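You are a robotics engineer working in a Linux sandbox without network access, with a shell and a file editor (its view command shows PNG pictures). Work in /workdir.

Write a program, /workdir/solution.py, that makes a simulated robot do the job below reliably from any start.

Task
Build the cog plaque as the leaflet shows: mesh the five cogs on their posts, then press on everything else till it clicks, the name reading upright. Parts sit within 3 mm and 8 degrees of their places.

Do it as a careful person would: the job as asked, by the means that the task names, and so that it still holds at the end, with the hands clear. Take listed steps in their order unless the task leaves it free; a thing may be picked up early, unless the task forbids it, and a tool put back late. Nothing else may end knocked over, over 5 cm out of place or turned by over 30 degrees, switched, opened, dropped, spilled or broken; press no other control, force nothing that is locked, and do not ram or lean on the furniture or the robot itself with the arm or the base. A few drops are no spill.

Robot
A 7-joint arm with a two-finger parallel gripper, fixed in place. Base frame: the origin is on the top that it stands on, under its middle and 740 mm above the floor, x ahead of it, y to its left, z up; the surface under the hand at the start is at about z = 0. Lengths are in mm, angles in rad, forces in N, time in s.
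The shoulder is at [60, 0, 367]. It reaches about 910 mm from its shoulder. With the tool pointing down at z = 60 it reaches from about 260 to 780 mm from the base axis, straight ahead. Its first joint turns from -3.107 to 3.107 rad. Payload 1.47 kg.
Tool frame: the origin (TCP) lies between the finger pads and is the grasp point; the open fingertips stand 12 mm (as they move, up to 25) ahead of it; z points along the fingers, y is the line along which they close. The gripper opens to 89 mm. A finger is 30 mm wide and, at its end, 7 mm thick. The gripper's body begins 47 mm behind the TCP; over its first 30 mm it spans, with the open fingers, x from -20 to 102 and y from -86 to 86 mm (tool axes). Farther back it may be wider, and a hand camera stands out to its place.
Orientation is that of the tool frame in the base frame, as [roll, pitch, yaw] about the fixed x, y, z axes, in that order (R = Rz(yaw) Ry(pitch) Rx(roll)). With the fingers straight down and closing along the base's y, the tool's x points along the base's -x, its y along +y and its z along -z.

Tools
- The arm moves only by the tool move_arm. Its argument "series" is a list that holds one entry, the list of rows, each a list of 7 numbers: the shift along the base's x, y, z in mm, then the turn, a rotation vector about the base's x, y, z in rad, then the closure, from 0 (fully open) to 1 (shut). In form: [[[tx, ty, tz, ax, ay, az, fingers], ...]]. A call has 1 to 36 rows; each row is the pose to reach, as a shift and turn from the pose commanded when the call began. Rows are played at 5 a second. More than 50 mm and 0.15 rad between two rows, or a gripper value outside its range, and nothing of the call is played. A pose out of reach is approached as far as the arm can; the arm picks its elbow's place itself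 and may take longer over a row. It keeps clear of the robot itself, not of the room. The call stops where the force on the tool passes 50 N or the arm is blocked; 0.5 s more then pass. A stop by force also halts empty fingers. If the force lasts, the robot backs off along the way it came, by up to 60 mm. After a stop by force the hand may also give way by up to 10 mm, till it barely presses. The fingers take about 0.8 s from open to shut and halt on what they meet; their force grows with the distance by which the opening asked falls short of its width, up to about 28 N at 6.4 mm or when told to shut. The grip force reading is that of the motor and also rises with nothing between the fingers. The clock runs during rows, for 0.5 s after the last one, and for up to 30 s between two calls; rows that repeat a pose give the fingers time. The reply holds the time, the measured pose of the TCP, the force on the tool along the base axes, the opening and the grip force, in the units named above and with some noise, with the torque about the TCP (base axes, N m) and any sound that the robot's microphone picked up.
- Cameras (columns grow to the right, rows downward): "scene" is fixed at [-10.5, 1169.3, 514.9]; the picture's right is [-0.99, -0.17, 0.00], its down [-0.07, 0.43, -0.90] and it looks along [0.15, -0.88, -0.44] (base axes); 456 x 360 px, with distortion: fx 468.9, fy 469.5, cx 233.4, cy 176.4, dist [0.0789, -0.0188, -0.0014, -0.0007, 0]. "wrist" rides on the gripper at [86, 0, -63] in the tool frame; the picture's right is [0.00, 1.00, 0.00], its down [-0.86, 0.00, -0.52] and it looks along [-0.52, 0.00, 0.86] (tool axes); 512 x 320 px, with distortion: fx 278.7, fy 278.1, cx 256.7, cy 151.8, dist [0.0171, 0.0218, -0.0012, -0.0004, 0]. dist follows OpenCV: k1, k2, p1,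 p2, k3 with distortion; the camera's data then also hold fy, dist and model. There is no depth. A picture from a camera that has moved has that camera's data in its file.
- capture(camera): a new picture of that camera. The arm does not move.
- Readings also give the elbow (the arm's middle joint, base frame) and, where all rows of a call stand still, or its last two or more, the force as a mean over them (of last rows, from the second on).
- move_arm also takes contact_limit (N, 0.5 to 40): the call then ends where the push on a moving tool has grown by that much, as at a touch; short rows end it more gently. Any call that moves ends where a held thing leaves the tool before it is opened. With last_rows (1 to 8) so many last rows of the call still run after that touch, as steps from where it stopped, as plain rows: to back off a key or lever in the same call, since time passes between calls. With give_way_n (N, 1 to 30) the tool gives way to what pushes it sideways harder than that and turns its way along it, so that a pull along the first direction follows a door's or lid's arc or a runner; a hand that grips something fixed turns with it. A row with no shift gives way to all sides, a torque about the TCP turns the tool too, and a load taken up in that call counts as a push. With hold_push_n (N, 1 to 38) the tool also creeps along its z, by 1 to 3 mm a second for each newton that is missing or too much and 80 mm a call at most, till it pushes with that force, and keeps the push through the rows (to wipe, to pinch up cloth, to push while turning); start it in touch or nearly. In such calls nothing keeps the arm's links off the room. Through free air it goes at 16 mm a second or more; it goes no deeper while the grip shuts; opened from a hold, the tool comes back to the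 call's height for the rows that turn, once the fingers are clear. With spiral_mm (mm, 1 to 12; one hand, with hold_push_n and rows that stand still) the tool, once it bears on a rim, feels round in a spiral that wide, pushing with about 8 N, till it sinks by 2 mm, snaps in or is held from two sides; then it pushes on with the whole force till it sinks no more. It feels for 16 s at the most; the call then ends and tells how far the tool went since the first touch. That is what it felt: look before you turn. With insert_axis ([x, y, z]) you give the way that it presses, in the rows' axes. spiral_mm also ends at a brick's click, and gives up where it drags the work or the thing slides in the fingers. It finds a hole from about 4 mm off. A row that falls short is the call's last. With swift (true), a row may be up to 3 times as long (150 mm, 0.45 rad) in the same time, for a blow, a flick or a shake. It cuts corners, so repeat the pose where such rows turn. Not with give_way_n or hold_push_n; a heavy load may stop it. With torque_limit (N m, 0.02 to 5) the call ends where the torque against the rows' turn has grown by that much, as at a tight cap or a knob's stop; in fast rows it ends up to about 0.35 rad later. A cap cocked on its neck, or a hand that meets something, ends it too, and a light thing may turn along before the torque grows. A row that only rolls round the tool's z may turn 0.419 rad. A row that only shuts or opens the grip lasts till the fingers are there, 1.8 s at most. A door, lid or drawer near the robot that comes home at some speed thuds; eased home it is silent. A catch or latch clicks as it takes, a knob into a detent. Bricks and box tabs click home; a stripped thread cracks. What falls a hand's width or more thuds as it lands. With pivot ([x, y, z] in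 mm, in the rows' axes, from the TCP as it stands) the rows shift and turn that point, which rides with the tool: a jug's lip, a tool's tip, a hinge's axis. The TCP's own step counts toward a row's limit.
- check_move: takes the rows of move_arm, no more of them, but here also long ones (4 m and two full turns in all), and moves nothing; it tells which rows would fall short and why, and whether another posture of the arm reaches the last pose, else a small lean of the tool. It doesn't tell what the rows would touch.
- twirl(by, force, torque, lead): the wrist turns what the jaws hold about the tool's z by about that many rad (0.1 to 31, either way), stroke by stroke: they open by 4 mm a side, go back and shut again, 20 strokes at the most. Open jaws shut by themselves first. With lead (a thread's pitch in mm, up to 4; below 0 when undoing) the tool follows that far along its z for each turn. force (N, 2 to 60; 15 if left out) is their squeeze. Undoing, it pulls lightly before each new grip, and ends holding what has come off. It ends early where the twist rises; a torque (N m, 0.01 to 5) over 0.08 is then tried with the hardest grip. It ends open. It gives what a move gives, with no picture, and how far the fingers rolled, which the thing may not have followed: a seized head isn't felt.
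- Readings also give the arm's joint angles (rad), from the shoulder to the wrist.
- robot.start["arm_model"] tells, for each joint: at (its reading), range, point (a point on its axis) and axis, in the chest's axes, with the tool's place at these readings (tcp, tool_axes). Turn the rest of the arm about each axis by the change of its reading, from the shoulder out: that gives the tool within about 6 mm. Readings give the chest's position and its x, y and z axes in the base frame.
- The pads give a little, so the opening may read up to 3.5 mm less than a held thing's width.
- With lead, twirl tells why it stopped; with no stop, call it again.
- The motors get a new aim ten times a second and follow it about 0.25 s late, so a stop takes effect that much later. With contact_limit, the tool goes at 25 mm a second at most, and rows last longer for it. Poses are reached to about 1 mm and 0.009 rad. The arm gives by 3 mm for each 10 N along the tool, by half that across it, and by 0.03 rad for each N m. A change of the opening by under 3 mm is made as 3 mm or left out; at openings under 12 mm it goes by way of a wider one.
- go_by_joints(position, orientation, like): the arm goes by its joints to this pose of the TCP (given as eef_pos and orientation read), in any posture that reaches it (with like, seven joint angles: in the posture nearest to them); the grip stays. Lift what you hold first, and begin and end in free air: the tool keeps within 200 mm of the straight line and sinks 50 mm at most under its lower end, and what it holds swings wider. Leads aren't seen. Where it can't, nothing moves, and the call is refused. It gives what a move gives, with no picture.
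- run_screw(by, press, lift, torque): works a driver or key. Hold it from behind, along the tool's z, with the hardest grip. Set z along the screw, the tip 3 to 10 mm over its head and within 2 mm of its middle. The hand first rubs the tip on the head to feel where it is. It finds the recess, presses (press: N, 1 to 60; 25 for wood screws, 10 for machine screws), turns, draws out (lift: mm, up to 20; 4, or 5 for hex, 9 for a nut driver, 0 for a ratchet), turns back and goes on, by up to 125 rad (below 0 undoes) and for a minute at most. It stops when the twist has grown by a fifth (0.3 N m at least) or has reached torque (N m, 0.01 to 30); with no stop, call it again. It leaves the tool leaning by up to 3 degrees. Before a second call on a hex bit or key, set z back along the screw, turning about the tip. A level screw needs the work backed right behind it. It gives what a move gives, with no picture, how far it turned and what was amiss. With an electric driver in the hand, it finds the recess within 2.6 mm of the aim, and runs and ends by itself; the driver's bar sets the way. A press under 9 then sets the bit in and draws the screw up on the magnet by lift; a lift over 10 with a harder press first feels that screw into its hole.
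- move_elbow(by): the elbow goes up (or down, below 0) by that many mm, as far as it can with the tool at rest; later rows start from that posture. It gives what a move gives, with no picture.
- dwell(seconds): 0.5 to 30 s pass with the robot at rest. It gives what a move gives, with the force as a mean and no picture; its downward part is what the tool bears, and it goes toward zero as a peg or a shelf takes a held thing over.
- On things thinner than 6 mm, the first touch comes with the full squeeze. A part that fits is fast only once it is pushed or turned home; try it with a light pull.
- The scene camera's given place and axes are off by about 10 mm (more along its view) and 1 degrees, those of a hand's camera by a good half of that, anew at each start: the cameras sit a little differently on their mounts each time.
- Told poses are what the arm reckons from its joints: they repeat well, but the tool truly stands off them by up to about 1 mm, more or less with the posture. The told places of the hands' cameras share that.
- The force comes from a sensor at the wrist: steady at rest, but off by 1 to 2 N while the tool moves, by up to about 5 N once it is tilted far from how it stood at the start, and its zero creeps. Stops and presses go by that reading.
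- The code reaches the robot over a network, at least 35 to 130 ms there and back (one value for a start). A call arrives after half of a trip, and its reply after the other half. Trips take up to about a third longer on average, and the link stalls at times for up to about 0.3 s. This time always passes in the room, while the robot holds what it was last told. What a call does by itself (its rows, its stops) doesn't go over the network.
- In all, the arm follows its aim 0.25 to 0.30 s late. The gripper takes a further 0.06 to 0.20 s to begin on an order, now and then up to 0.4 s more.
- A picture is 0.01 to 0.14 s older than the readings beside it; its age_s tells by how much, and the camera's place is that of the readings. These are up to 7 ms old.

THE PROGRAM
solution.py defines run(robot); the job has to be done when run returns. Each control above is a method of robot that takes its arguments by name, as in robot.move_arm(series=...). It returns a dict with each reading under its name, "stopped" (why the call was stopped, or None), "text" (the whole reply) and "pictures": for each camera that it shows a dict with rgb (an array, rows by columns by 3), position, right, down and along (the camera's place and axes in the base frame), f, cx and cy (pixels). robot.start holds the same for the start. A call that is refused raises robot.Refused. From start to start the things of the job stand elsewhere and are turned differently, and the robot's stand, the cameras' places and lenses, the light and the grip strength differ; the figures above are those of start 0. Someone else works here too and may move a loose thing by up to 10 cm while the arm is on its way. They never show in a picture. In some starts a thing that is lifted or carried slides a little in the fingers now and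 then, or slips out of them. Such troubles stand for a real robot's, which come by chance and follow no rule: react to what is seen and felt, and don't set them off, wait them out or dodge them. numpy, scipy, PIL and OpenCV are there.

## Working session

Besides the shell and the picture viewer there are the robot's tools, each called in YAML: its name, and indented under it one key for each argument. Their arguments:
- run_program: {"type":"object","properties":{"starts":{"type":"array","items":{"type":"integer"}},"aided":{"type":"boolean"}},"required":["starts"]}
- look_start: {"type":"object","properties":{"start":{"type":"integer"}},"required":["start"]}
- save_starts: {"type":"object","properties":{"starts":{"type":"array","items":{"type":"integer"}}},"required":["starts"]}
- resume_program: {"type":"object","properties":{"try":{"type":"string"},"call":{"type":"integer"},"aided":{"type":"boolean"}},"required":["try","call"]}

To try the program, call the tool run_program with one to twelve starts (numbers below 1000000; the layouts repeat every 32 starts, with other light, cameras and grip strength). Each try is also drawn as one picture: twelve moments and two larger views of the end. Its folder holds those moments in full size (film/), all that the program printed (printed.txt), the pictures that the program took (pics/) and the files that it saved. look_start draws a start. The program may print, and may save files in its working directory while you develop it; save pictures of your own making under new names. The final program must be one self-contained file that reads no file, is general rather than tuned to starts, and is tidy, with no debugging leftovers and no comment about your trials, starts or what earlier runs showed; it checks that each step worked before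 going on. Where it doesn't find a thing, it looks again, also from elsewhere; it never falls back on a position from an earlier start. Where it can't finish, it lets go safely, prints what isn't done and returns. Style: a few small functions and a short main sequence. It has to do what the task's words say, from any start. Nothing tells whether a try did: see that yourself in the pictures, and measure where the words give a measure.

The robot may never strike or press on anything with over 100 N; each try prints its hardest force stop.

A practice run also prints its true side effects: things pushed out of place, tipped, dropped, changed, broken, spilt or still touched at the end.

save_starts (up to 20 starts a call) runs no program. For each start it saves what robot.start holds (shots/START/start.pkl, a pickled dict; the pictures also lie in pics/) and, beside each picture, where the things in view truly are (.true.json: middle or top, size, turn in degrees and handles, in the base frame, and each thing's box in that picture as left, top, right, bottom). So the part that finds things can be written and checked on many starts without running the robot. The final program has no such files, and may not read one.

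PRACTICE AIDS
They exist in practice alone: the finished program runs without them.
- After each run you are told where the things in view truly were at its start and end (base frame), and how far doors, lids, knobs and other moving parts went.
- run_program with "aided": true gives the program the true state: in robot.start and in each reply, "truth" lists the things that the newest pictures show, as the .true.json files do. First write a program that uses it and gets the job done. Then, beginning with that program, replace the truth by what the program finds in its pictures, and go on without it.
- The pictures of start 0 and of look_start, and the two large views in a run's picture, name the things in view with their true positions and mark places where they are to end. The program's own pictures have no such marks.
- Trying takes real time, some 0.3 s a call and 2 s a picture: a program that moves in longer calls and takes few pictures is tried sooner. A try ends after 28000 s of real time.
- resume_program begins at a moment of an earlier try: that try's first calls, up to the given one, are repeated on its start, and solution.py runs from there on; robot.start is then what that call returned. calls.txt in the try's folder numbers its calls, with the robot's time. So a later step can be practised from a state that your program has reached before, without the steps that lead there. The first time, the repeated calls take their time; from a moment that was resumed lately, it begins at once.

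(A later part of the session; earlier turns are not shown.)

View /workdir/pics/fin.png

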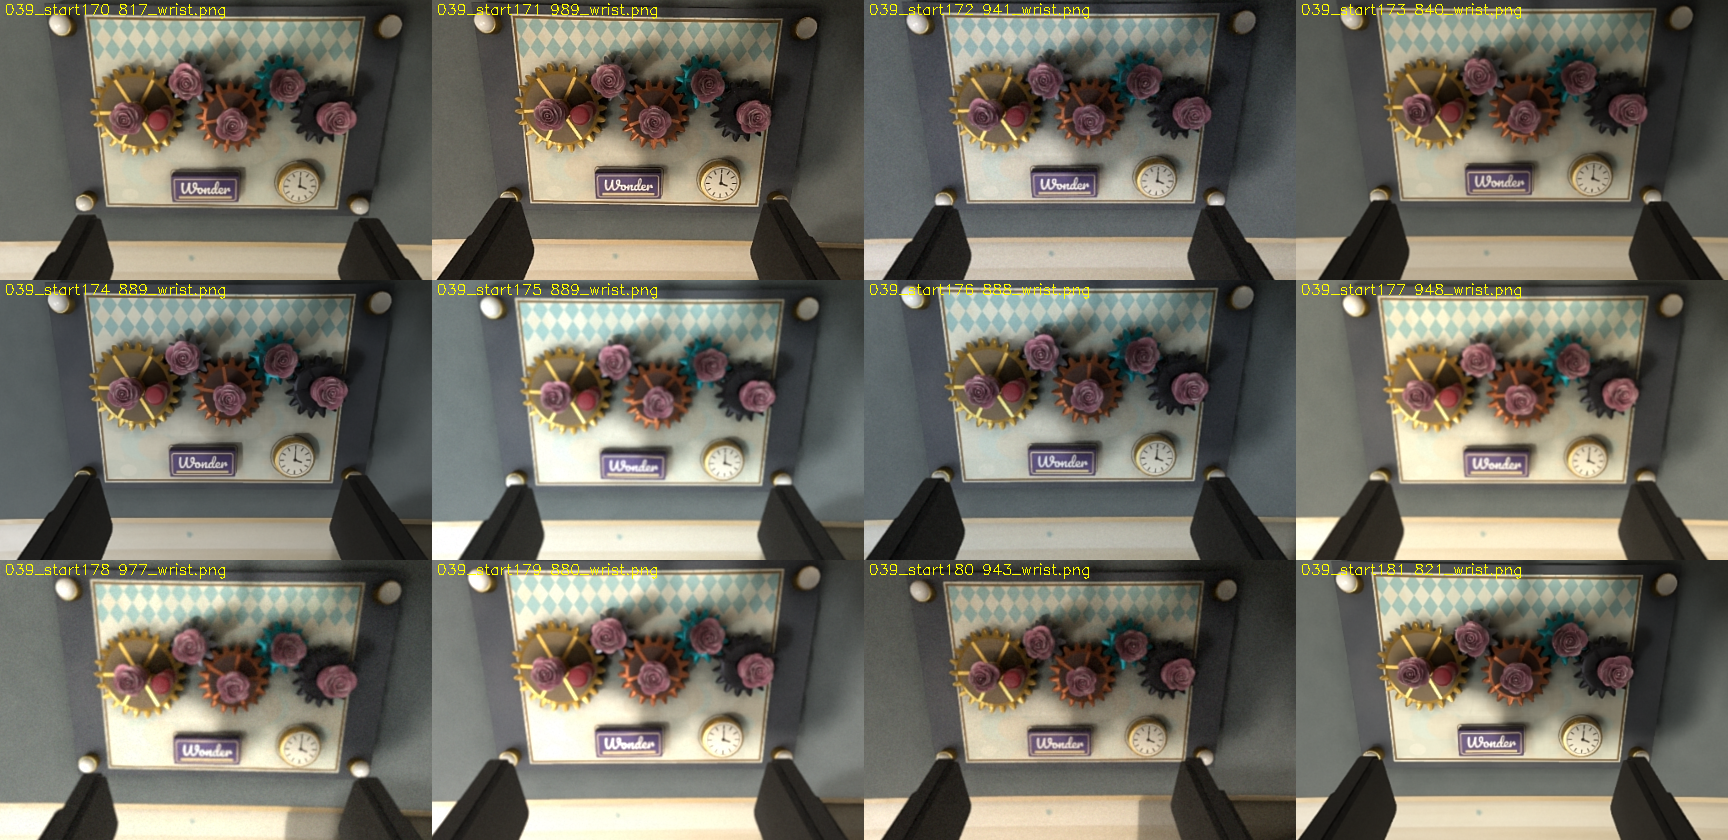

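run_program:
  starts: [182,183,186,187,188,189,190,191,192,193,195,196]

```text
start 182: the program ran to its end; ended at 1261 s after 887 calls; force stops 0; side effects: none; picture: runs/040_start182/film.png
truly, at the start (base frame, mm): brass cog middle [349.0, 475.0, 15.0], turned -90.0 degrees; steel cog middle [316.0, 665.0, 12.0], turned 168.0 degrees; copper cog middle [397.0, 621.0, 15.0], turned -158.0 degrees; teal cog middle [246.0, 445.0, 15.0], turned 117.0 degrees; iron cog middle [163.0, 630.0, 15.0], turned 8.0 degrees; pink rose cap middle [121.0, 369.0, 9.0], turned -138.0 degrees; pink rose cap middle [395.0, 179.0, 15.0], turned 78.0 degrees; pink rose cap middle [77.0, 484.0, 9.0], turned 135.0 degrees; pink rose cap middle [370.0, -93.0, 15.0], turned 112.0 degrees; pink rose cap middle [154.0, 265.0, 15.0], turned -91.0 degrees; pearl pin middle [239.0, -138.0, 7.0], turned -23.0 degrees; pearl pin middle [269.0, -193.0, 8.0], turned 63.0 degrees; pearl pin middle [432.0, -89.0, 7.0], turned -80.0 degrees; pearl pin middle [324.0, 30.0, 13.0], turned -161.0 degrees; crank knob middle [314.0, -25.0, 12.0], turned 128.0 degrees; clock dial middle [304.0, 90.0, 11.0], turned -90.0 degrees
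truly, at the end (base frame, mm): brass cog middle [286.0, 341.0, 33.0], turned -88.0 degrees; steel cog middle [310.0, 299.0, 33.0], turned -157.0 degrees; copper cog middle [282.0, 268.0, 33.0], turned -96.0 degrees; teal cog middle [308.0, 232.0, 33.0], turned 84.0 degrees; iron cog middle [287.0, 197.0, 33.0], turned 25.0 degrees; pink rose cap middle [282.0, 268.0, 51.0], turned 134.0 degrees; pink rose cap middle [309.0, 232.0, 51.0], turned -150.0 degrees; pink rose cap middle [285.0, 340.0, 51.0], turned 172.0 degrees; pink rose cap middle [287.0, 197.0, 51.0], turned -116.0 degrees; pink rose cap middle [311.0, 299.0, 51.0], turned -97.0 degrees; pearl pin middle [207.0, 390.0, 23.0], turned -89.0 degrees; pearl pin middle [208.0, 158.0, 23.0], turned 12.0 degrees; pearl pin middle [348.0, 391.0, 24.0], turned 147.0 degrees; pearl pin middle [348.0, 158.0, 23.0], turned -96.0 degrees; crank knob middle [286.0, 318.0, 48.0], turned -13.0 degrees; clock dial middle [226.0, 210.0, 25.0], turned -90.0 degrees
All parts are fitted.

start 183: the program ran to its end; ended at 1559 s after 963 calls; force stops 0; side effects: none; picture: runs/040_start183/film.png
truly, at the start (base frame, mm): brass cog middle [349.0, 525.0, 15.0], turned -90.0 degrees; steel cog middle [308.0, 639.0, 15.0], turned -163.0 degrees; copper cog middle [202.0, 691.0, 15.0], turned -40.0 degrees; teal cog middle [257.0, 515.0, 15.0], turned -21.0 degrees; iron cog middle [352.0, 712.0, 13.0], turned 78.0 degrees; pink rose cap middle [98.0, 243.0, 9.0], turned 174.0 degrees; pink rose cap middle [403.0, 212.0, 15.0], turned -92.0 degrees; pink rose cap middle [79.0, 472.0, 9.0], turned -135.0 degrees; pink rose cap middle [286.0, 89.0, 15.0], turned 47.0 degrees; pink rose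 cap middle [118.0, 313.0, 9.0], turned 129.0 degrees; pearl pin middle [292.0, 12.0, 13.0], turned -11.0 degrees; pearl pin middle [378.0, 0.0, 13.0], turned 5.0 degrees; pearl pin middle [452.0, 6.0, 8.0], turned -83.0 degrees; crank knob middle [251.0, 20.0, 12.0], turned 146.0 degrees; clock dial middle [320.0, 158.0, 11.0], turned 108.0 degrees; name plate middle [209.0, 85.0, 11.0], turned 102.0 degrees
truly, at the end (base frame, mm): brass cog middle [286.0, 391.0, 33.0], turned -90.0 degrees; steel cog middle [310.0, 349.0, 33.0], turned -115.0 degrees; copper cog middle [283.0, 318.0, 33.0], turned -97.0 degrees; teal cog middle [309.0, 282.0, 33.0], turned -98.0 degrees; iron cog middle [287.0, 247.0, 33.0], turned -145.0 degrees; pink rose cap middle [287.0, 247.0, 51.0], turned 154.0 degrees; pink rose cap middle [283.0, 319.0, 51.0], turned 22.0 degrees; pink rose cap middle [309.0, 282.0, 51.0], turned -176.0 degrees; pink rose cap middle [286.0, 391.0, 51.0], turned 144.0 degrees; pink rose cap middle [310.0, 349.0, 51.0], turned 90.0 degrees; pearl pin middle [208.0, 209.0, 23.0], turned -83.0 degrees; pearl pin middle [348.0, 440.0, 23.0], turned 121.0 degrees; pearl pin middle [348.0, 208.0, 23.0], turned -154.0 degrees; pearl pin middle [208.0, 441.0, 23.0], turned 55.0 degrees; crank knob middle [286.0, 368.0, 48.0], turned 168.0 degrees; clock dial middle [226.0, 261.0, 25.0], turned -90.0 degrees
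Trying again: the rose cap is no longer where it was seen.
Trying again: the fingers did not get round the name plate.
All parts are fitted.

start 186: the program ran to its end; ended at 1419 s after 945 calls; force stops 0; side effects: none; picture: runs/040_start186/film.png
truly, at the start (base frame, mm): brass cog middle [349.0, 475.0, 15.0], turned -90.0 degrees; steel cog middle [391.0, 671.0, 12.0], turned 145.0 degrees; copper cog middle [414.0, 563.0, 14.0], turned -52.0 degrees; teal cog middle [257.0, 465.0, 15.0], turned -21.0 degrees; iron cog middle [303.0, 668.0, 12.0], turned 128.0 degrees; pink rose cap middle [109.0, 251.0, 9.0], turned 33.0 degrees; pink rose cap middle [393.0, 232.0, 15.0], turned 156.0 degrees; pink rose cap middle [194.0, 553.0, 15.0], turned -104.0 degrees; pink rose cap middle [366.0, -12.0, 15.0], turned -83.0 degrees; pink rose cap middle [186.0, 462.0, 15.0], turned 141.0 degrees; pearl pin middle [189.0, -70.0, 21.0], turned -90.0 degrees; pearl pin middle [405.0, -51.0, 13.0], turned -100.0 degrees; pearl pin middle [327.0, -47.0, 13.0], turned 27.0 degrees; pearl pin middle [442.0, -16.0, 8.0], turned 133.0 degrees; crank knob middle [321.0, -119.0, 6.0], turned 1.0 degrees; clock dial middle [316.0, 84.0, 11.0], turned -39.0 degrees
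truly, at the end (base frame, mm): brass cog middle [287.0, 342.0, 33.0], turned -87.0 degrees; steel cog middle [311.0, 299.0, 33.0], turned -51.0 degrees; copper cog middle [283.0, 268.0, 33.0], turned -10.0 degrees; teal cog middle [309.0, 233.0, 33.0], turned -5.0 degrees; iron cog middle [286.0, 197.0, 33.0], turned -101.0 degrees; pink rose cap middle [286.0, 342.0, 51.0], turned 23.0 degrees; pink rose cap middle [308.0, 233.0, 51.0], turned 41.0 degrees; pink rose cap middle [287.0, 198.0, 51.0], turned -87.0 degrees; pink rose cap middle [311.0, 299.0, 51.0], turned -36.0 degrees; pink rose cap middle [283.0, 268.0, 51.0], turned 133.0 degrees; pearl pin middle [209.0, 391.0, 24.0], turned 14.0 degrees; pearl pin middle [348.0, 158.0, 24.0], turned -54.0 degrees; pearl pin middle [349.0, 390.0, 23.0], turned 123.0 degrees; pearl pin middle [207.0, 159.0, 23.0], turned 36.0 degrees; crank knob middle [288.0, 318.0, 48.0], turned 121.0 degrees; clock dial middle [226.0, 211.0, 25.0], turned -90.0 degrees
Trying again: the brass cog is no longer where it was seen.
Trying again: the fingers did not get round the pearl pin.
Trying again: the fingers did not get round the pearl pin.
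All parts are fitted.

start 187: the program ran to its end; ended at 1489 s after 1004 calls; force stops 0; side effects: none; picture: runs/040_start187/film.png
truly, at the start (base frame, mm): brass cog middle [349.0, 475.0, 15.0], turned -90.0 degrees; steel cog middle [274.0, 560.0, 15.0], turned -67.0 degrees; copper cog middle [369.0, 643.0, 15.0], turned -65.0 degrees; teal cog middle [272.0, 478.0, 15.0], turned 133.0 degrees; iron cog middle [253.0, 657.0, 14.0], turned -151.0 degrees; pink rose cap middle [172.0, 492.0, 15.0], turned -105.0 degrees; pink rose cap middle [397.0, 369.0, 15.0], turned 49.0 degrees; pink rose cap middle [223.0, 533.0, 15.0], turned 110.0 degrees; pink rose cap middle [337.0, -94.0, 15.0], turned 21.0 degrees; pink rose cap middle [121.0, 406.0, 9.0], turned 111.0 degrees; pearl pin middle [265.0, -25.0, 13.0], turned -136.0 degrees; pearl pin middle [388.0, -46.0, 13.0], turned -137.0 degrees; pearl pin middle [422.0, -44.0, 7.0], turned -166.0 degrees; clock dial middle [323.0, 69.0, 11.0], turned -64.0 degrees; name plate middle [217.0, 95.0, 11.0], turned 164.0 degrees; cog plaque leaflet middle [538.0, 305.0, 133.0], turned -90.0 degrees
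truly, at the end (base frame, mm): brass cog middle [285.0, 340.0, 33.0], turned -88.0 degrees; steel cog middle [309.0, 298.0, 33.0], turned -56.0 degrees; copper cog middle [281.0, 268.0, 33.0], turned -53.0 degrees; teal cog middle [307.0, 232.0, 33.0], turned 140.0 degrees; iron cog middle [285.0, 197.0, 33.0], turned -166.0 degrees; pink rose cap middle [282.0, 268.0, 51.0], turned -77.0 degrees; pink rose cap middle [307.0, 231.0, 51.0], turned 157.0 degrees; pink rose cap middle [308.0, 299.0, 51.0], turned 68.0 degrees; pink rose cap middle [285.0, 340.0, 51.0], turned -171.0 degrees; pink rose cap middle [286.0, 198.0, 51.0], turned -10.0 degrees; pearl pin middle [347.0, 158.0, 24.0], turned -151.0 degrees; pearl pin middle [347.0, 390.0, 23.0], turned 145.0 degrees; pearl pin middle [207.0, 390.0, 23.0], turned -155.0 degrees; pearl pin middle [207.0, 158.0, 23.0], turned 112.0 degrees; crank knob middle [286.0, 317.0, 48.0], turned 129.0 degrees; clock dial middle [225.0, 210.0, 25.0], turned -90.0 degrees
Trying again: the copper cog has slipped out.
Trying again: the move was stopped: the held thing left the tool; the commanded pose is now the measured one.
All parts are fitted.

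start 188: the program ran to its end; ended at 1264 s after 884 calls; force stops 0; side effects: none; picture: runs/040_start188/film.png
truly, at the start (base frame, mm): brass cog middle [349.0, 575.0, 15.0], turned -90.0 degrees; steel cog middle [267.0, 734.0, 15.0], turned -54.0 degrees; copper cog middle [318.0, 661.0, 15.0], turned 175.0 degrees; teal cog middle [256.0, 549.0, 15.0], turned 119.0 degrees; iron cog middle [187.0, 722.0, 15.0], turned -114.0 degrees; pink rose cap middle [125.0, 528.0, 9.0], turned 179.0 degrees; pink rose cap middle [404.0, 277.0, 15.0], turned -174.0 degrees; pink rose cap middle [68.0, 495.0, 9.0], turned -165.0 degrees; pink rose cap middle [316.0, 92.0, 15.0], turned 176.0 degrees; pink rose cap middle [11.0, 554.0, 9.0], turned 84.0 degrees; pearl pin middle [407.0, 5.0, 13.0], turned 81.0 degrees; pearl pin middle [335.0, 59.0, 13.0], turned 54.0 degrees; pearl pin middle [254.0, 83.0, 13.0], turned -115.0 degrees; crank knob middle [310.0, -26.0, 6.0], turned -75.0 degrees; clock dial middle [347.0, 190.0, 11.0], turned 157.0 degrees; name plate middle [219.0, 175.0, 11.0], turned -90.0 degrees
truly, at the end (base frame, mm): brass cog middle [287.0, 442.0, 33.0], turned -88.0 degrees; steel cog middle [312.0, 399.0, 33.0], turned 131.0 degrees; copper cog middle [284.0, 369.0, 33.0], turned 73.0 degrees; teal cog middle [310.0, 333.0, 33.0], turned -127.0 degrees; iron cog middle [288.0, 297.0, 33.0], turned -95.0 degrees; pink rose cap middle [288.0, 297.0, 51.0], turned -162.0 degrees; pink rose cap middle [287.0, 441.0, 51.0], turned 169.0 degrees; pink rose cap middle [310.0, 332.0, 51.0], turned -168.0 degrees; pink rose cap middle [284.0, 369.0, 51.0], turned -89.0 degrees; pink rose cap middle [311.0, 400.0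, 51.0], turned 25.0 degrees; pearl pin middle [209.0, 259.0, 23.0], turned -99.0 degrees; pearl pin middle [349.0, 491.0, 23.0], turned 93.0 degrees; pearl pin middle [209.0, 491.0, 23.0], turned -155.0 degrees; crank knob middle [288.0, 418.0, 48.0], turned -159.0 degrees; clock dial middle [227.0, 311.0, 25.0], turned -90.0 degrees; name plate middle [223.0, 389.0, 25.0], turned -89.0 degrees
All parts are fitted.

start 189: the program ran to its end; ended at 1220 s after 799 calls; force stops 0; side effects: none; picture: runs/040_start189/film.png
truly, at the start (base frame, mm): brass cog middle [349.0, 425.0, 15.0], turned -90.0 degrees; steel cog middle [146.0, 593.0, 14.0], turned 86.0 degrees; copper cog middle [403.0, 550.0, 15.0], turned 12.0 degrees; teal cog middle [268.0, 405.0, 15.0], turned 84.0 degrees; iron cog middle [320.0, 523.0, 15.0], turned 29.0 degrees; pink rose cap middle [231.0, 486.0, 15.0], turned 29.0 degrees; pink rose cap middle [394.0, 135.0, 15.0], turned 1.0 degrees; pink rose cap middle [135.0, 364.0, 9.0], turned 122.0 degrees; pink rose cap middle [332.0, -144.0, 15.0], turned 120.0 degrees; pink rose cap middle [141.0, 501.0, 13.0], turned 147.0 degrees; pearl pin middle [259.0, -10.0, 13.0], turned 69.0 degrees; pearl pin middle [341.0, -75.0, 13.0], turned -13.0 degrees; pearl pin middle [274.0, -87.0, 13.0], turned -128.0 degrees; crank knob middle [415.0, -39.0, 10.0], turned 17.0 degrees; clock dial middle [344.0, 24.0, 11.0], turned -25.0 degrees; name plate middle [231.0, 60.0, 11.0], turned -10.0 degrees
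truly, at the end (base frame, mm): brass cog middle [287.0, 291.0, 33.0], turned -87.0 degrees; steel cog middle [312.0, 249.0, 33.0], turned -46.0 degrees; copper cog middle [283.0, 218.0, 33.0], turned -102.0 degrees; teal cog middle [310.0, 183.0, 33.0], turned -24.0 degrees; iron cog middle [288.0, 148.0, 33.0], turned 59.0 degrees; pink rose cap middle [309.0, 183.0, 51.0], turned 47.0 degrees; pink rose cap middle [312.0, 250.0, 51.0], turned -39.0 degrees; pink rose cap middle [288.0, 148.0, 51.0], turned 36.0 degrees; pink rose cap middle [284.0, 218.0, 51.0], turned -105.0 degrees; pink rose cap middle [287.0, 291.0, 51.0], turned -121.0 degrees; pearl pin middle [209.0, 109.0, 23.0], turned -62.0 degrees; pearl pin middle [349.0, 109.0, 23.0], turned -142.0 degrees; pearl pin middle [349.0, 341.0, 23.0], turned 145.0 degrees; pearl pin middle [209.0, 341.0, 23.0], turned -161.0 degrees; crank knob middle [288.0, 268.0, 48.0], turned -100.0 degrees; clock dial middle [227.0, 161.0, 25.0], turned -90.0 degrees
All parts are fitted.

start 190: the program ran to its end; ended at 1418 s after 926 calls; force stops 0; side effects: none; picture: runs/040_start190/film.png
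truly, at the start (base frame, mm): brass cog middle [689.0, 195.0, 15.0], turned -135.0 degrees; steel cog middle [699.0, 454.0, 12.0], turned 134.0 degrees; copper cog middle [793.0, 234.0, 15.0], turned 14.0 degrees; teal cog middle [599.0, 244.0, 15.0], turned -132.0 degrees; iron cog middle [802.0, 350.0, 13.0], turned -103.0 degrees; pink rose cap middle [387.0, 239.0, 9.0], turned -109.0 degrees; pink rose cap middle [445.0, -92.0, 15.0], turned -135.0 degrees; pink rose cap middle [634.0, 324.0, 15.0], turned -56.0 degrees; pink rose cap middle [296.0, -110.0, 15.0], turned -100.0 degrees; pink rose cap middle [442.0, 215.0, 15.0], turned 132.0 degrees; pearl pin middle [190.0, -77.0, 21.0], turned -135.0 degrees; pearl pin middle [346.0, -148.0, 13.0], turned -75.0 degrees; crank knob middle [335.0, -88.0, 12.0], turned 24.0 degrees; clock dial middle [385.0, -99.0, 11.0], turned 146.0 degrees; name plate middle [296.0, -5.0, 11.0], turned 67.0 degrees; slate plaque middle [498.0, 103.0, 27.0], turned -135.0 degrees
truly, at the end (base frame, mm): brass cog middle [550.0, 145.0, 33.0], turned -132.0 degrees; steel cog middle [537.0, 97.0, 33.0], turned 155.0 degrees; copper cog middle [496.0, 95.0, 33.0], turned 160.0 degrees; teal cog middle [489.0, 52.0, 33.0], turned -95.0 degrees; iron cog middle [449.0, 42.0, 33.0], turned -179.0 degrees; pink rose cap middle [538.0, 97.0, 51.0], turned -155.0 degrees; pink rose cap middle [449.0, 42.0, 51.0], turned -163.0 degrees; pink rose cap middle [550.0, 145.0, 51.0], turned 10.0 degrees; pink rose cap middle [496.0, 96.0, 51.0], turned -8.0 degrees; pink rose cap middle [489.0, 51.0, 51.0], turned 151.0 degrees; pearl pin middle [530.0, 234.0, 23.0], turned -96.0 degrees; pearl pin middle [629.0, 135.0, 23.0],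 turned 98.0 degrees; pearl pin middle [366.0, 71.0, 23.0], turned -24.0 degrees; crank knob middle [535.0, 127.0, 48.0], turned 120.0 degrees; clock dial middle [415.0, 95.0, 25.0], turned -136.0 degrees; name plate middle [468.0, 152.0, 25.0], turned -135.0 degrees
Trying again: the copper cog has slipped out.
Trying again: the teal cog is no longer where it was seen.
Trying again: the move was stopped: the held thing left the tool; the commanded pose is now the measured one.
All parts are fitted.

start 191: the program ran to its end; ended at 1324 s after 894 calls; force stops 0; side effects: none; picture: runs/040_start191/film.png
truly, at the start (base frame, mm): brass cog middle [349.0, 525.0, 15.0], turned -90.0 degrees; steel cog middle [300.0, 720.0, 12.0], turned 170.0 degrees; copper cog middle [399.0, 613.0, 15.0], turned 149.0 degrees; teal cog middle [257.0, 515.0, 15.0], turned -21.0 degrees; iron cog middle [135.0, 684.0, 12.0], turned -98.0 degrees; pink rose cap middle [162.0, 377.0, 15.0], turned -122.0 degrees; pink rose cap middle [380.0, 150.0, 15.0], turned -90.0 degrees; pink rose cap middle [105.0, 324.0, 9.0], turned -174.0 degrees; pink rose cap middle [351.0, -41.0, 16.0], turned 76.0 degrees; pink rose cap middle [117.0, 480.0, 9.0], turned -154.0 degrees; pearl pin middle [352.0, 11.0, 13.0], turned -80.0 degrees; pearl pin middle [320.0, 42.0, 13.0], turned 157.0 degrees; pearl pin middle [320.0, 10.0, 13.0], turned -9.0 degrees; pearl pin middle [307.0, 81.0, 13.0], turned -20.0 degrees; crank knob middle [391.0, 29.0, 12.0], turned -144.0 degrees; clock dial middle [304.0, 140.0, 11.0], turned -90.0 degrees
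truly, at the end (base frame, mm): brass cog middle [287.0, 392.0, 33.0], turned -87.0 degrees; steel cog middle [311.0, 349.0, 33.0], turned -15.0 degrees; copper cog middle [283.0, 318.0, 33.0], turned -158.0 degrees; teal cog middle [309.0, 282.0, 33.0], turned 21.0 degrees; iron cog middle [288.0, 247.0, 33.0], turned -46.0 degrees; pink rose cap middle [287.0, 392.0, 51.0], turned -55.0 degrees; pink rose cap middle [309.0, 283.0, 51.0], turned -12.0 degrees; pink rose cap middle [311.0, 349.0, 51.0], turned 108.0 degrees; pink rose cap middle [284.0, 318.0, 51.0], turned -141.0 degrees; pink rose cap middle [287.0, 247.0, 51.0], turned 117.0 degrees; pearl pin middle [348.0, 208.0, 23.0], turned -89.0 degrees; pearl pin middle [209.0, 442.0, 24.0], turned -120.0 degrees; pearl pin middle [349.0, 440.0, 23.0], turned 143.0 degrees; pearl pin middle [208.0, 209.0, 24.0], turned -78.0 degrees; crank knob middle [288.0, 368.0, 48.0], turned 137.0 degrees; clock dial middle [226.0, 261.0, 25.0], turned -91.0 degrees
All parts are fitted.

start 192: the program ran to its end; ended at 1322 s after 869 calls; force stops 0; side effects: none; picture: runs/040_start192/film.png
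truly, at the start (base frame, mm): brass cog middle [349.0, 475.0, 15.0], turned -90.0 degrees; steel cog middle [274.0, 560.0, 15.0], turned -67.0 degrees; copper cog middle [334.0, 631.0, 15.0], turned 71.0 degrees; teal cog middle [257.0, 465.0, 15.0], turned -21.0 degrees; iron cog middle [232.0, 640.0, 15.0], turned 32.0 degrees; pink rose cap middle [165.0, 297.0, 15.0], turned -69.0 degrees; pink rose cap middle [404.0, 184.0, 15.0], turned 96.0 degrees; pink rose cap middle [120.0, 519.0, 9.0], turned -38.0 degrees; pink rose cap middle [430.0, 35.0, 10.0], turned -68.0 degrees; pink rose cap middle [85.0, 394.0, 9.0], turned 113.0 degrees; pearl pin middle [288.0, 27.0, 13.0], turned -113.0 degrees; pearl pin middle [446.0, -165.0, 8.0], turned 96.0 degrees; pearl pin middle [404.0, -123.0, 7.0], turned -142.0 degrees; crank knob middle [342.0, 28.0, 12.0], turned -56.0 degrees; clock dial middle [315.0, 114.0, 11.0], turned 0.0 degrees; name plate middle [219.0, 75.0, 11.0], turned -90.0 degrees
truly, at the end (base frame, mm): brass cog middle [286.0, 342.0, 33.0], turned -92.0 degrees; steel cog middle [311.0, 299.0, 33.0], turned -121.0 degrees; copper cog middle [283.0, 269.0, 33.0], turned 97.0 degrees; teal cog middle [309.0, 232.0, 33.0], turned -7.0 degrees; iron cog middle [287.0, 198.0, 33.0], turned 73.0 degrees; pink rose cap middle [286.0, 342.0, 51.0], turned -6.0 degrees; pink rose cap middle [310.0, 300.0, 51.0], turned 45.0 degrees; pink rose cap middle [284.0, 268.0, 51.0], turned -123.0 degrees; pink rose cap middle [287.0, 198.0, 51.0], turned 58.0 degrees; pink rose cap middle [309.0, 233.0, 51.0], turned 110.0 degrees; pearl pin middle [348.0, 391.0, 23.0], turned -37.0 degrees; pearl pin middle [209.0, 159.0, 23.0], turned -120.0 degrees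; pearl pin middle [208.0, 391.0, 23.0], turned -169.0 degrees; pearl pin middle [349.0, 159.0, 23.0], turned -156.0 degrees; crank knob middle [286.0, 318.0, 48.0], turned 75.0 degrees; clock dial middle [227.0, 211.0, 25.0], turned -90.0 degrees
Trying again: the name plate is no longer where it was seen.
All parts are fitted.

start 193: the program ran to its end; ended at 1468 s after 943 calls; force stops 0; side effects: none; picture: runs/040_start193/film.png
truly, at the start (base frame, mm): brass cog middle [359.0, 467.0, 15.0], turned 158.0 degrees; steel cog middle [274.0, 593.0, 15.0], turned 150.0 degrees; copper cog middle [357.0, 660.0, 14.0], turned -110.0 degrees; teal cog middle [257.0, 465.0, 15.0], turned -21.0 degrees; iron cog middle [183.0, 603.0, 15.0], turned 28.0 degrees; pink rose cap middle [50.0, 434.0, 9.0], turned 6.0 degrees; pink rose cap middle [380.0, 66.0, 15.0], turned 68.0 degrees; pink rose cap middle [188.0, 530.0, 15.0], turned 127.0 degrees; pink rose cap middle [292.0, 16.0, 15.0], turned 31.0 degrees; pink rose cap middle [134.0, 409.0, 9.0], turned -5.0 degrees; pearl pin middle [303.0, -45.0, 13.0], turned 113.0 degrees; pearl pin middle [373.0, -129.0, 7.0], turned -53.0 degrees; pearl pin middle [419.0, -51.0, 7.0], turned -91.0 degrees; crank knob middle [253.0, 42.0, 12.0], turned -147.0 degrees; clock dial middle [304.0, 90.0, 11.0], turned -90.0 degrees; name plate middle [107.0, 246.0, 5.0], turned 15.0 degrees
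truly, at the end (base frame, mm): brass cog middle [286.0, 342.0, 33.0], turned -92.0 degrees; steel cog middle [311.0, 299.0, 33.0], turned -156.0 degrees; copper cog middle [283.0, 268.0, 33.0], turned 28.0 degrees; teal cog middle [309.0, 233.0, 33.0], turned -122.0 degrees; iron cog middle [287.0, 198.0, 33.0], turned 73.0 degrees; pink rose cap middle [310.0, 233.0, 51.0], turned -69.0 degrees; pink rose cap middle [283.0, 268.0, 51.0], turned 135.0 degrees; pink rose cap middle [286.0, 341.0, 51.0], turned 169.0 degrees; pink rose cap middle [311.0, 300.0, 51.0], turned 9.0 degrees; pink rose cap middle [287.0, 198.0, 51.0], turned -4.0 degrees; pearl pin middle [209.0, 391.0, 23.0], turned 135.0 degrees; pearl pin middle [208.0, 159.0, 23.0], turned 31.0 degrees; pearl pin middle [348.0, 159.0, 24.0], turned -75.0 degrees; pearl pin middle [349.0, 391.0, 23.0], turned -176.0 degrees; crank knob middle [286.0, 318.0, 48.0], turned 102.0 degrees; clock dial middle [226.0, 211.0, 25.0], turned -91.0 degrees
Trying again: the name plate cannot be gripped.
All parts are fitted.

start 195: the program ran to its end; ended at 1243 s after 808 calls; force stops 0; side effects: none; picture: runs/040_start195/film.png
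truly, at the start (base frame, mm): brass cog middle [525.0, -349.0, 15.0], turned 180.0 degrees; steel cog middle [666.0, -144.0, 13.0], turned 40.0 degrees; copper cog middle [619.0, -406.0, 15.0], turned 13.0 degrees; teal cog middle [515.0, -257.0, 15.0], turned -111.0 degrees; iron cog middle [708.0, -257.0, 14.0], turned 27.0 degrees; pink rose cap middle [431.0, -106.0, 9.0], turned 22.0 degrees; pink rose cap middle [123.0, -379.0, 15.0], turned -123.0 degrees; pink rose cap middle [595.0, -215.0, 15.0], turned -73.0 degrees; pink rose cap middle [40.0, -343.0, 15.0], turned -15.0 degrees; pink rose cap middle [243.0, -104.0, 9.0], turned -166.0 degrees; pearl pin middle [4.0, -217.0, 13.0], turned -29.0 degrees; pearl pin middle [-53.0, -399.0, 13.0], turned 49.0 degrees; pearl pin middle [82.0, -311.0, 13.0], turned 95.0 degrees; pearl pin middle [44.0, -385.0, 13.0], turned 46.0 degrees; crank knob middle [25.0, -294.0, 12.0], turned 88.0 degrees; clock dial middle [156.0, -300.0, 11.0], turned 114.0 degrees
truly, at the end (base frame, mm): brass cog middle [391.0, -287.0, 33.0], turned 180.0 degrees; steel cog middle [349.0, -311.0, 33.0], turned -62.0 degrees; copper cog middle [318.0, -284.0, 33.0], turned -41.0 degrees; teal cog middle [282.0, -310.0, 33.0], turned 175.0 degrees; iron cog middle [247.0, -288.0, 33.0], turned -66.0 degrees; pink rose cap middle [349.0, -311.0, 51.0], turned -66.0 degrees; pink rose cap middle [391.0, -286.0, 51.0], turned -34.0 degrees; pink rose cap middle [283.0, -309.0, 51.0], turned -57.0 degrees; pink rose cap middle [318.0, -283.0, 51.0], turned 57.0 degrees; pink rose cap middle [247.0, -288.0, 51.0], turned 127.0 degrees; pearl pin middle [209.0, -349.0, 24.0], turned 157.0 degrees; pearl pin middle [208.0, -209.0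, 23.0], turned 62.0 degrees; pearl pin middle [440.0, -209.0, 23.0], turned 69.0 degrees; pearl pin middle [441.0, -349.0, 23.0], turned 75.0 degrees; crank knob middle [368.0, -287.0, 48.0], turned 24.0 degrees; clock dial middle [260.0, -227.0, 25.0], turned 180.0 degrees
All parts are fitted.

start 196: the program ran to its end; ended at 1221 s after 816 calls; force stops 0; side effects: none; picture: runs/040_start196/film.png
truly, at the start (base frame, mm): brass cog middle [349.0, 525.0, 15.0], turned -90.0 degrees; steel cog middle [325.0, 718.0, 12.0], turned 22.0 degrees; copper cog middle [291.0, 621.0, 15.0], turned -29.0 degrees; teal cog middle [275.0, 511.0, 15.0], turned 177.0 degrees; iron cog middle [191.0, 703.0, 15.0], turned 121.0 degrees; pink rose cap middle [122.0, 378.0, 9.0], turned 54.0 degrees; pink rose cap middle [379.0, 150.0, 15.0], turned -90.0 degrees; pink rose cap middle [137.0, 504.0, 12.0], turned -7.0 degrees; pink rose cap middle [393.0, 62.0, 15.0], turned -6.0 degrees; pink rose cap middle [70.0, 442.0, 9.0], turned 175.0 degrees; pearl pin middle [345.0, 31.0, 13.0], turned 136.0 degrees; pearl pin middle [263.0, 22.0, 13.0], turned 41.0 degrees; pearl pin middle [407.0, -69.0, 7.0], turned 52.0 degrees; crank knob middle [345.0, -77.0, 6.0], turned -74.0 degrees; clock dial middle [304.0, 140.0, 11.0], turned -90.0 degrees; name plate middle [219.0, 125.0, 11.0], turned -90.0 degrees
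truly, at the end (base frame, mm): brass cog middle [287.0, 391.0, 33.0], turned -90.0 degrees; steel cog middle [311.0, 349.0, 33.0], turned -161.0 degrees; copper cog middle [284.0, 318.0, 33.0], turned 15.0 degrees; teal cog middle [310.0, 282.0, 33.0], turned -137.0 degrees; iron cog middle [288.0, 248.0, 33.0], turned 11.0 degrees; pink rose cap middle [284.0, 319.0, 51.0], turned 4.0 degrees; pink rose cap middle [287.0, 392.0, 51.0], turned -61.0 degrees; pink rose cap middle [287.0, 248.0, 51.0], turned 33.0 degrees; pink rose cap middle [311.0, 350.0, 51.0], turned 18.0 degrees; pink rose cap middle [309.0, 282.0, 51.0], turned 131.0 degrees; pearl pin middle [209.0, 441.0, 24.0], turned 167.0 degrees; pearl pin middle [349.0, 441.0, 24.0], turned 119.0 degrees; pearl pin middle [209.0, 209.0, 23.0], turned -112.0 degrees; pearl pin middle [349.0, 209.0, 23.0], turned -116.0 degrees; crank knob middle [287.0, 368.0, 48.0], turned -31.0 degrees; clock dial middle [227.0, 261.0, 25.0], turned -91.0 degrees
Trying again: the move was stopped: the held thing left the tool; the commanded pose is now the measured one.
All parts are fitted.
```

```bash
cd /workdir && python3 dev/fin2.py 040 && cat dev/fin2.py
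```

```text
import cv2,glob,sys,json,os,numpy as np
ims=[]
for d in sorted(glob.glob(f'/workdir/runs/{sys.argv[1]}_*'),key=lambda d:int(d.split('start')[1])):
    fs=sorted(glob.glob(d+'/pics/*_wrist.png'),key=lambda f:-int(os.path.basename(f).split('_')[0]))
    f=next(f for f in fs if json.load(open(f[:-4]+'.json'))['position'][2]>215)
    im=np.ascontiguousarray(cv2.imread(f)[10:290,40:472]); cv2.putText(im,d.split('/')[-1]+' '+os.path.basename(f),(4,14),0,.5,(0,255,255)); ims.append(im)
while len(ims)%4: ims.append(ims[0]*0)
cv2.imwrite('/workdir/pics/fin.png',np.vstack([np.hstack(ims[i:i+4]) for i in range(0,len(ims),4)]))
```

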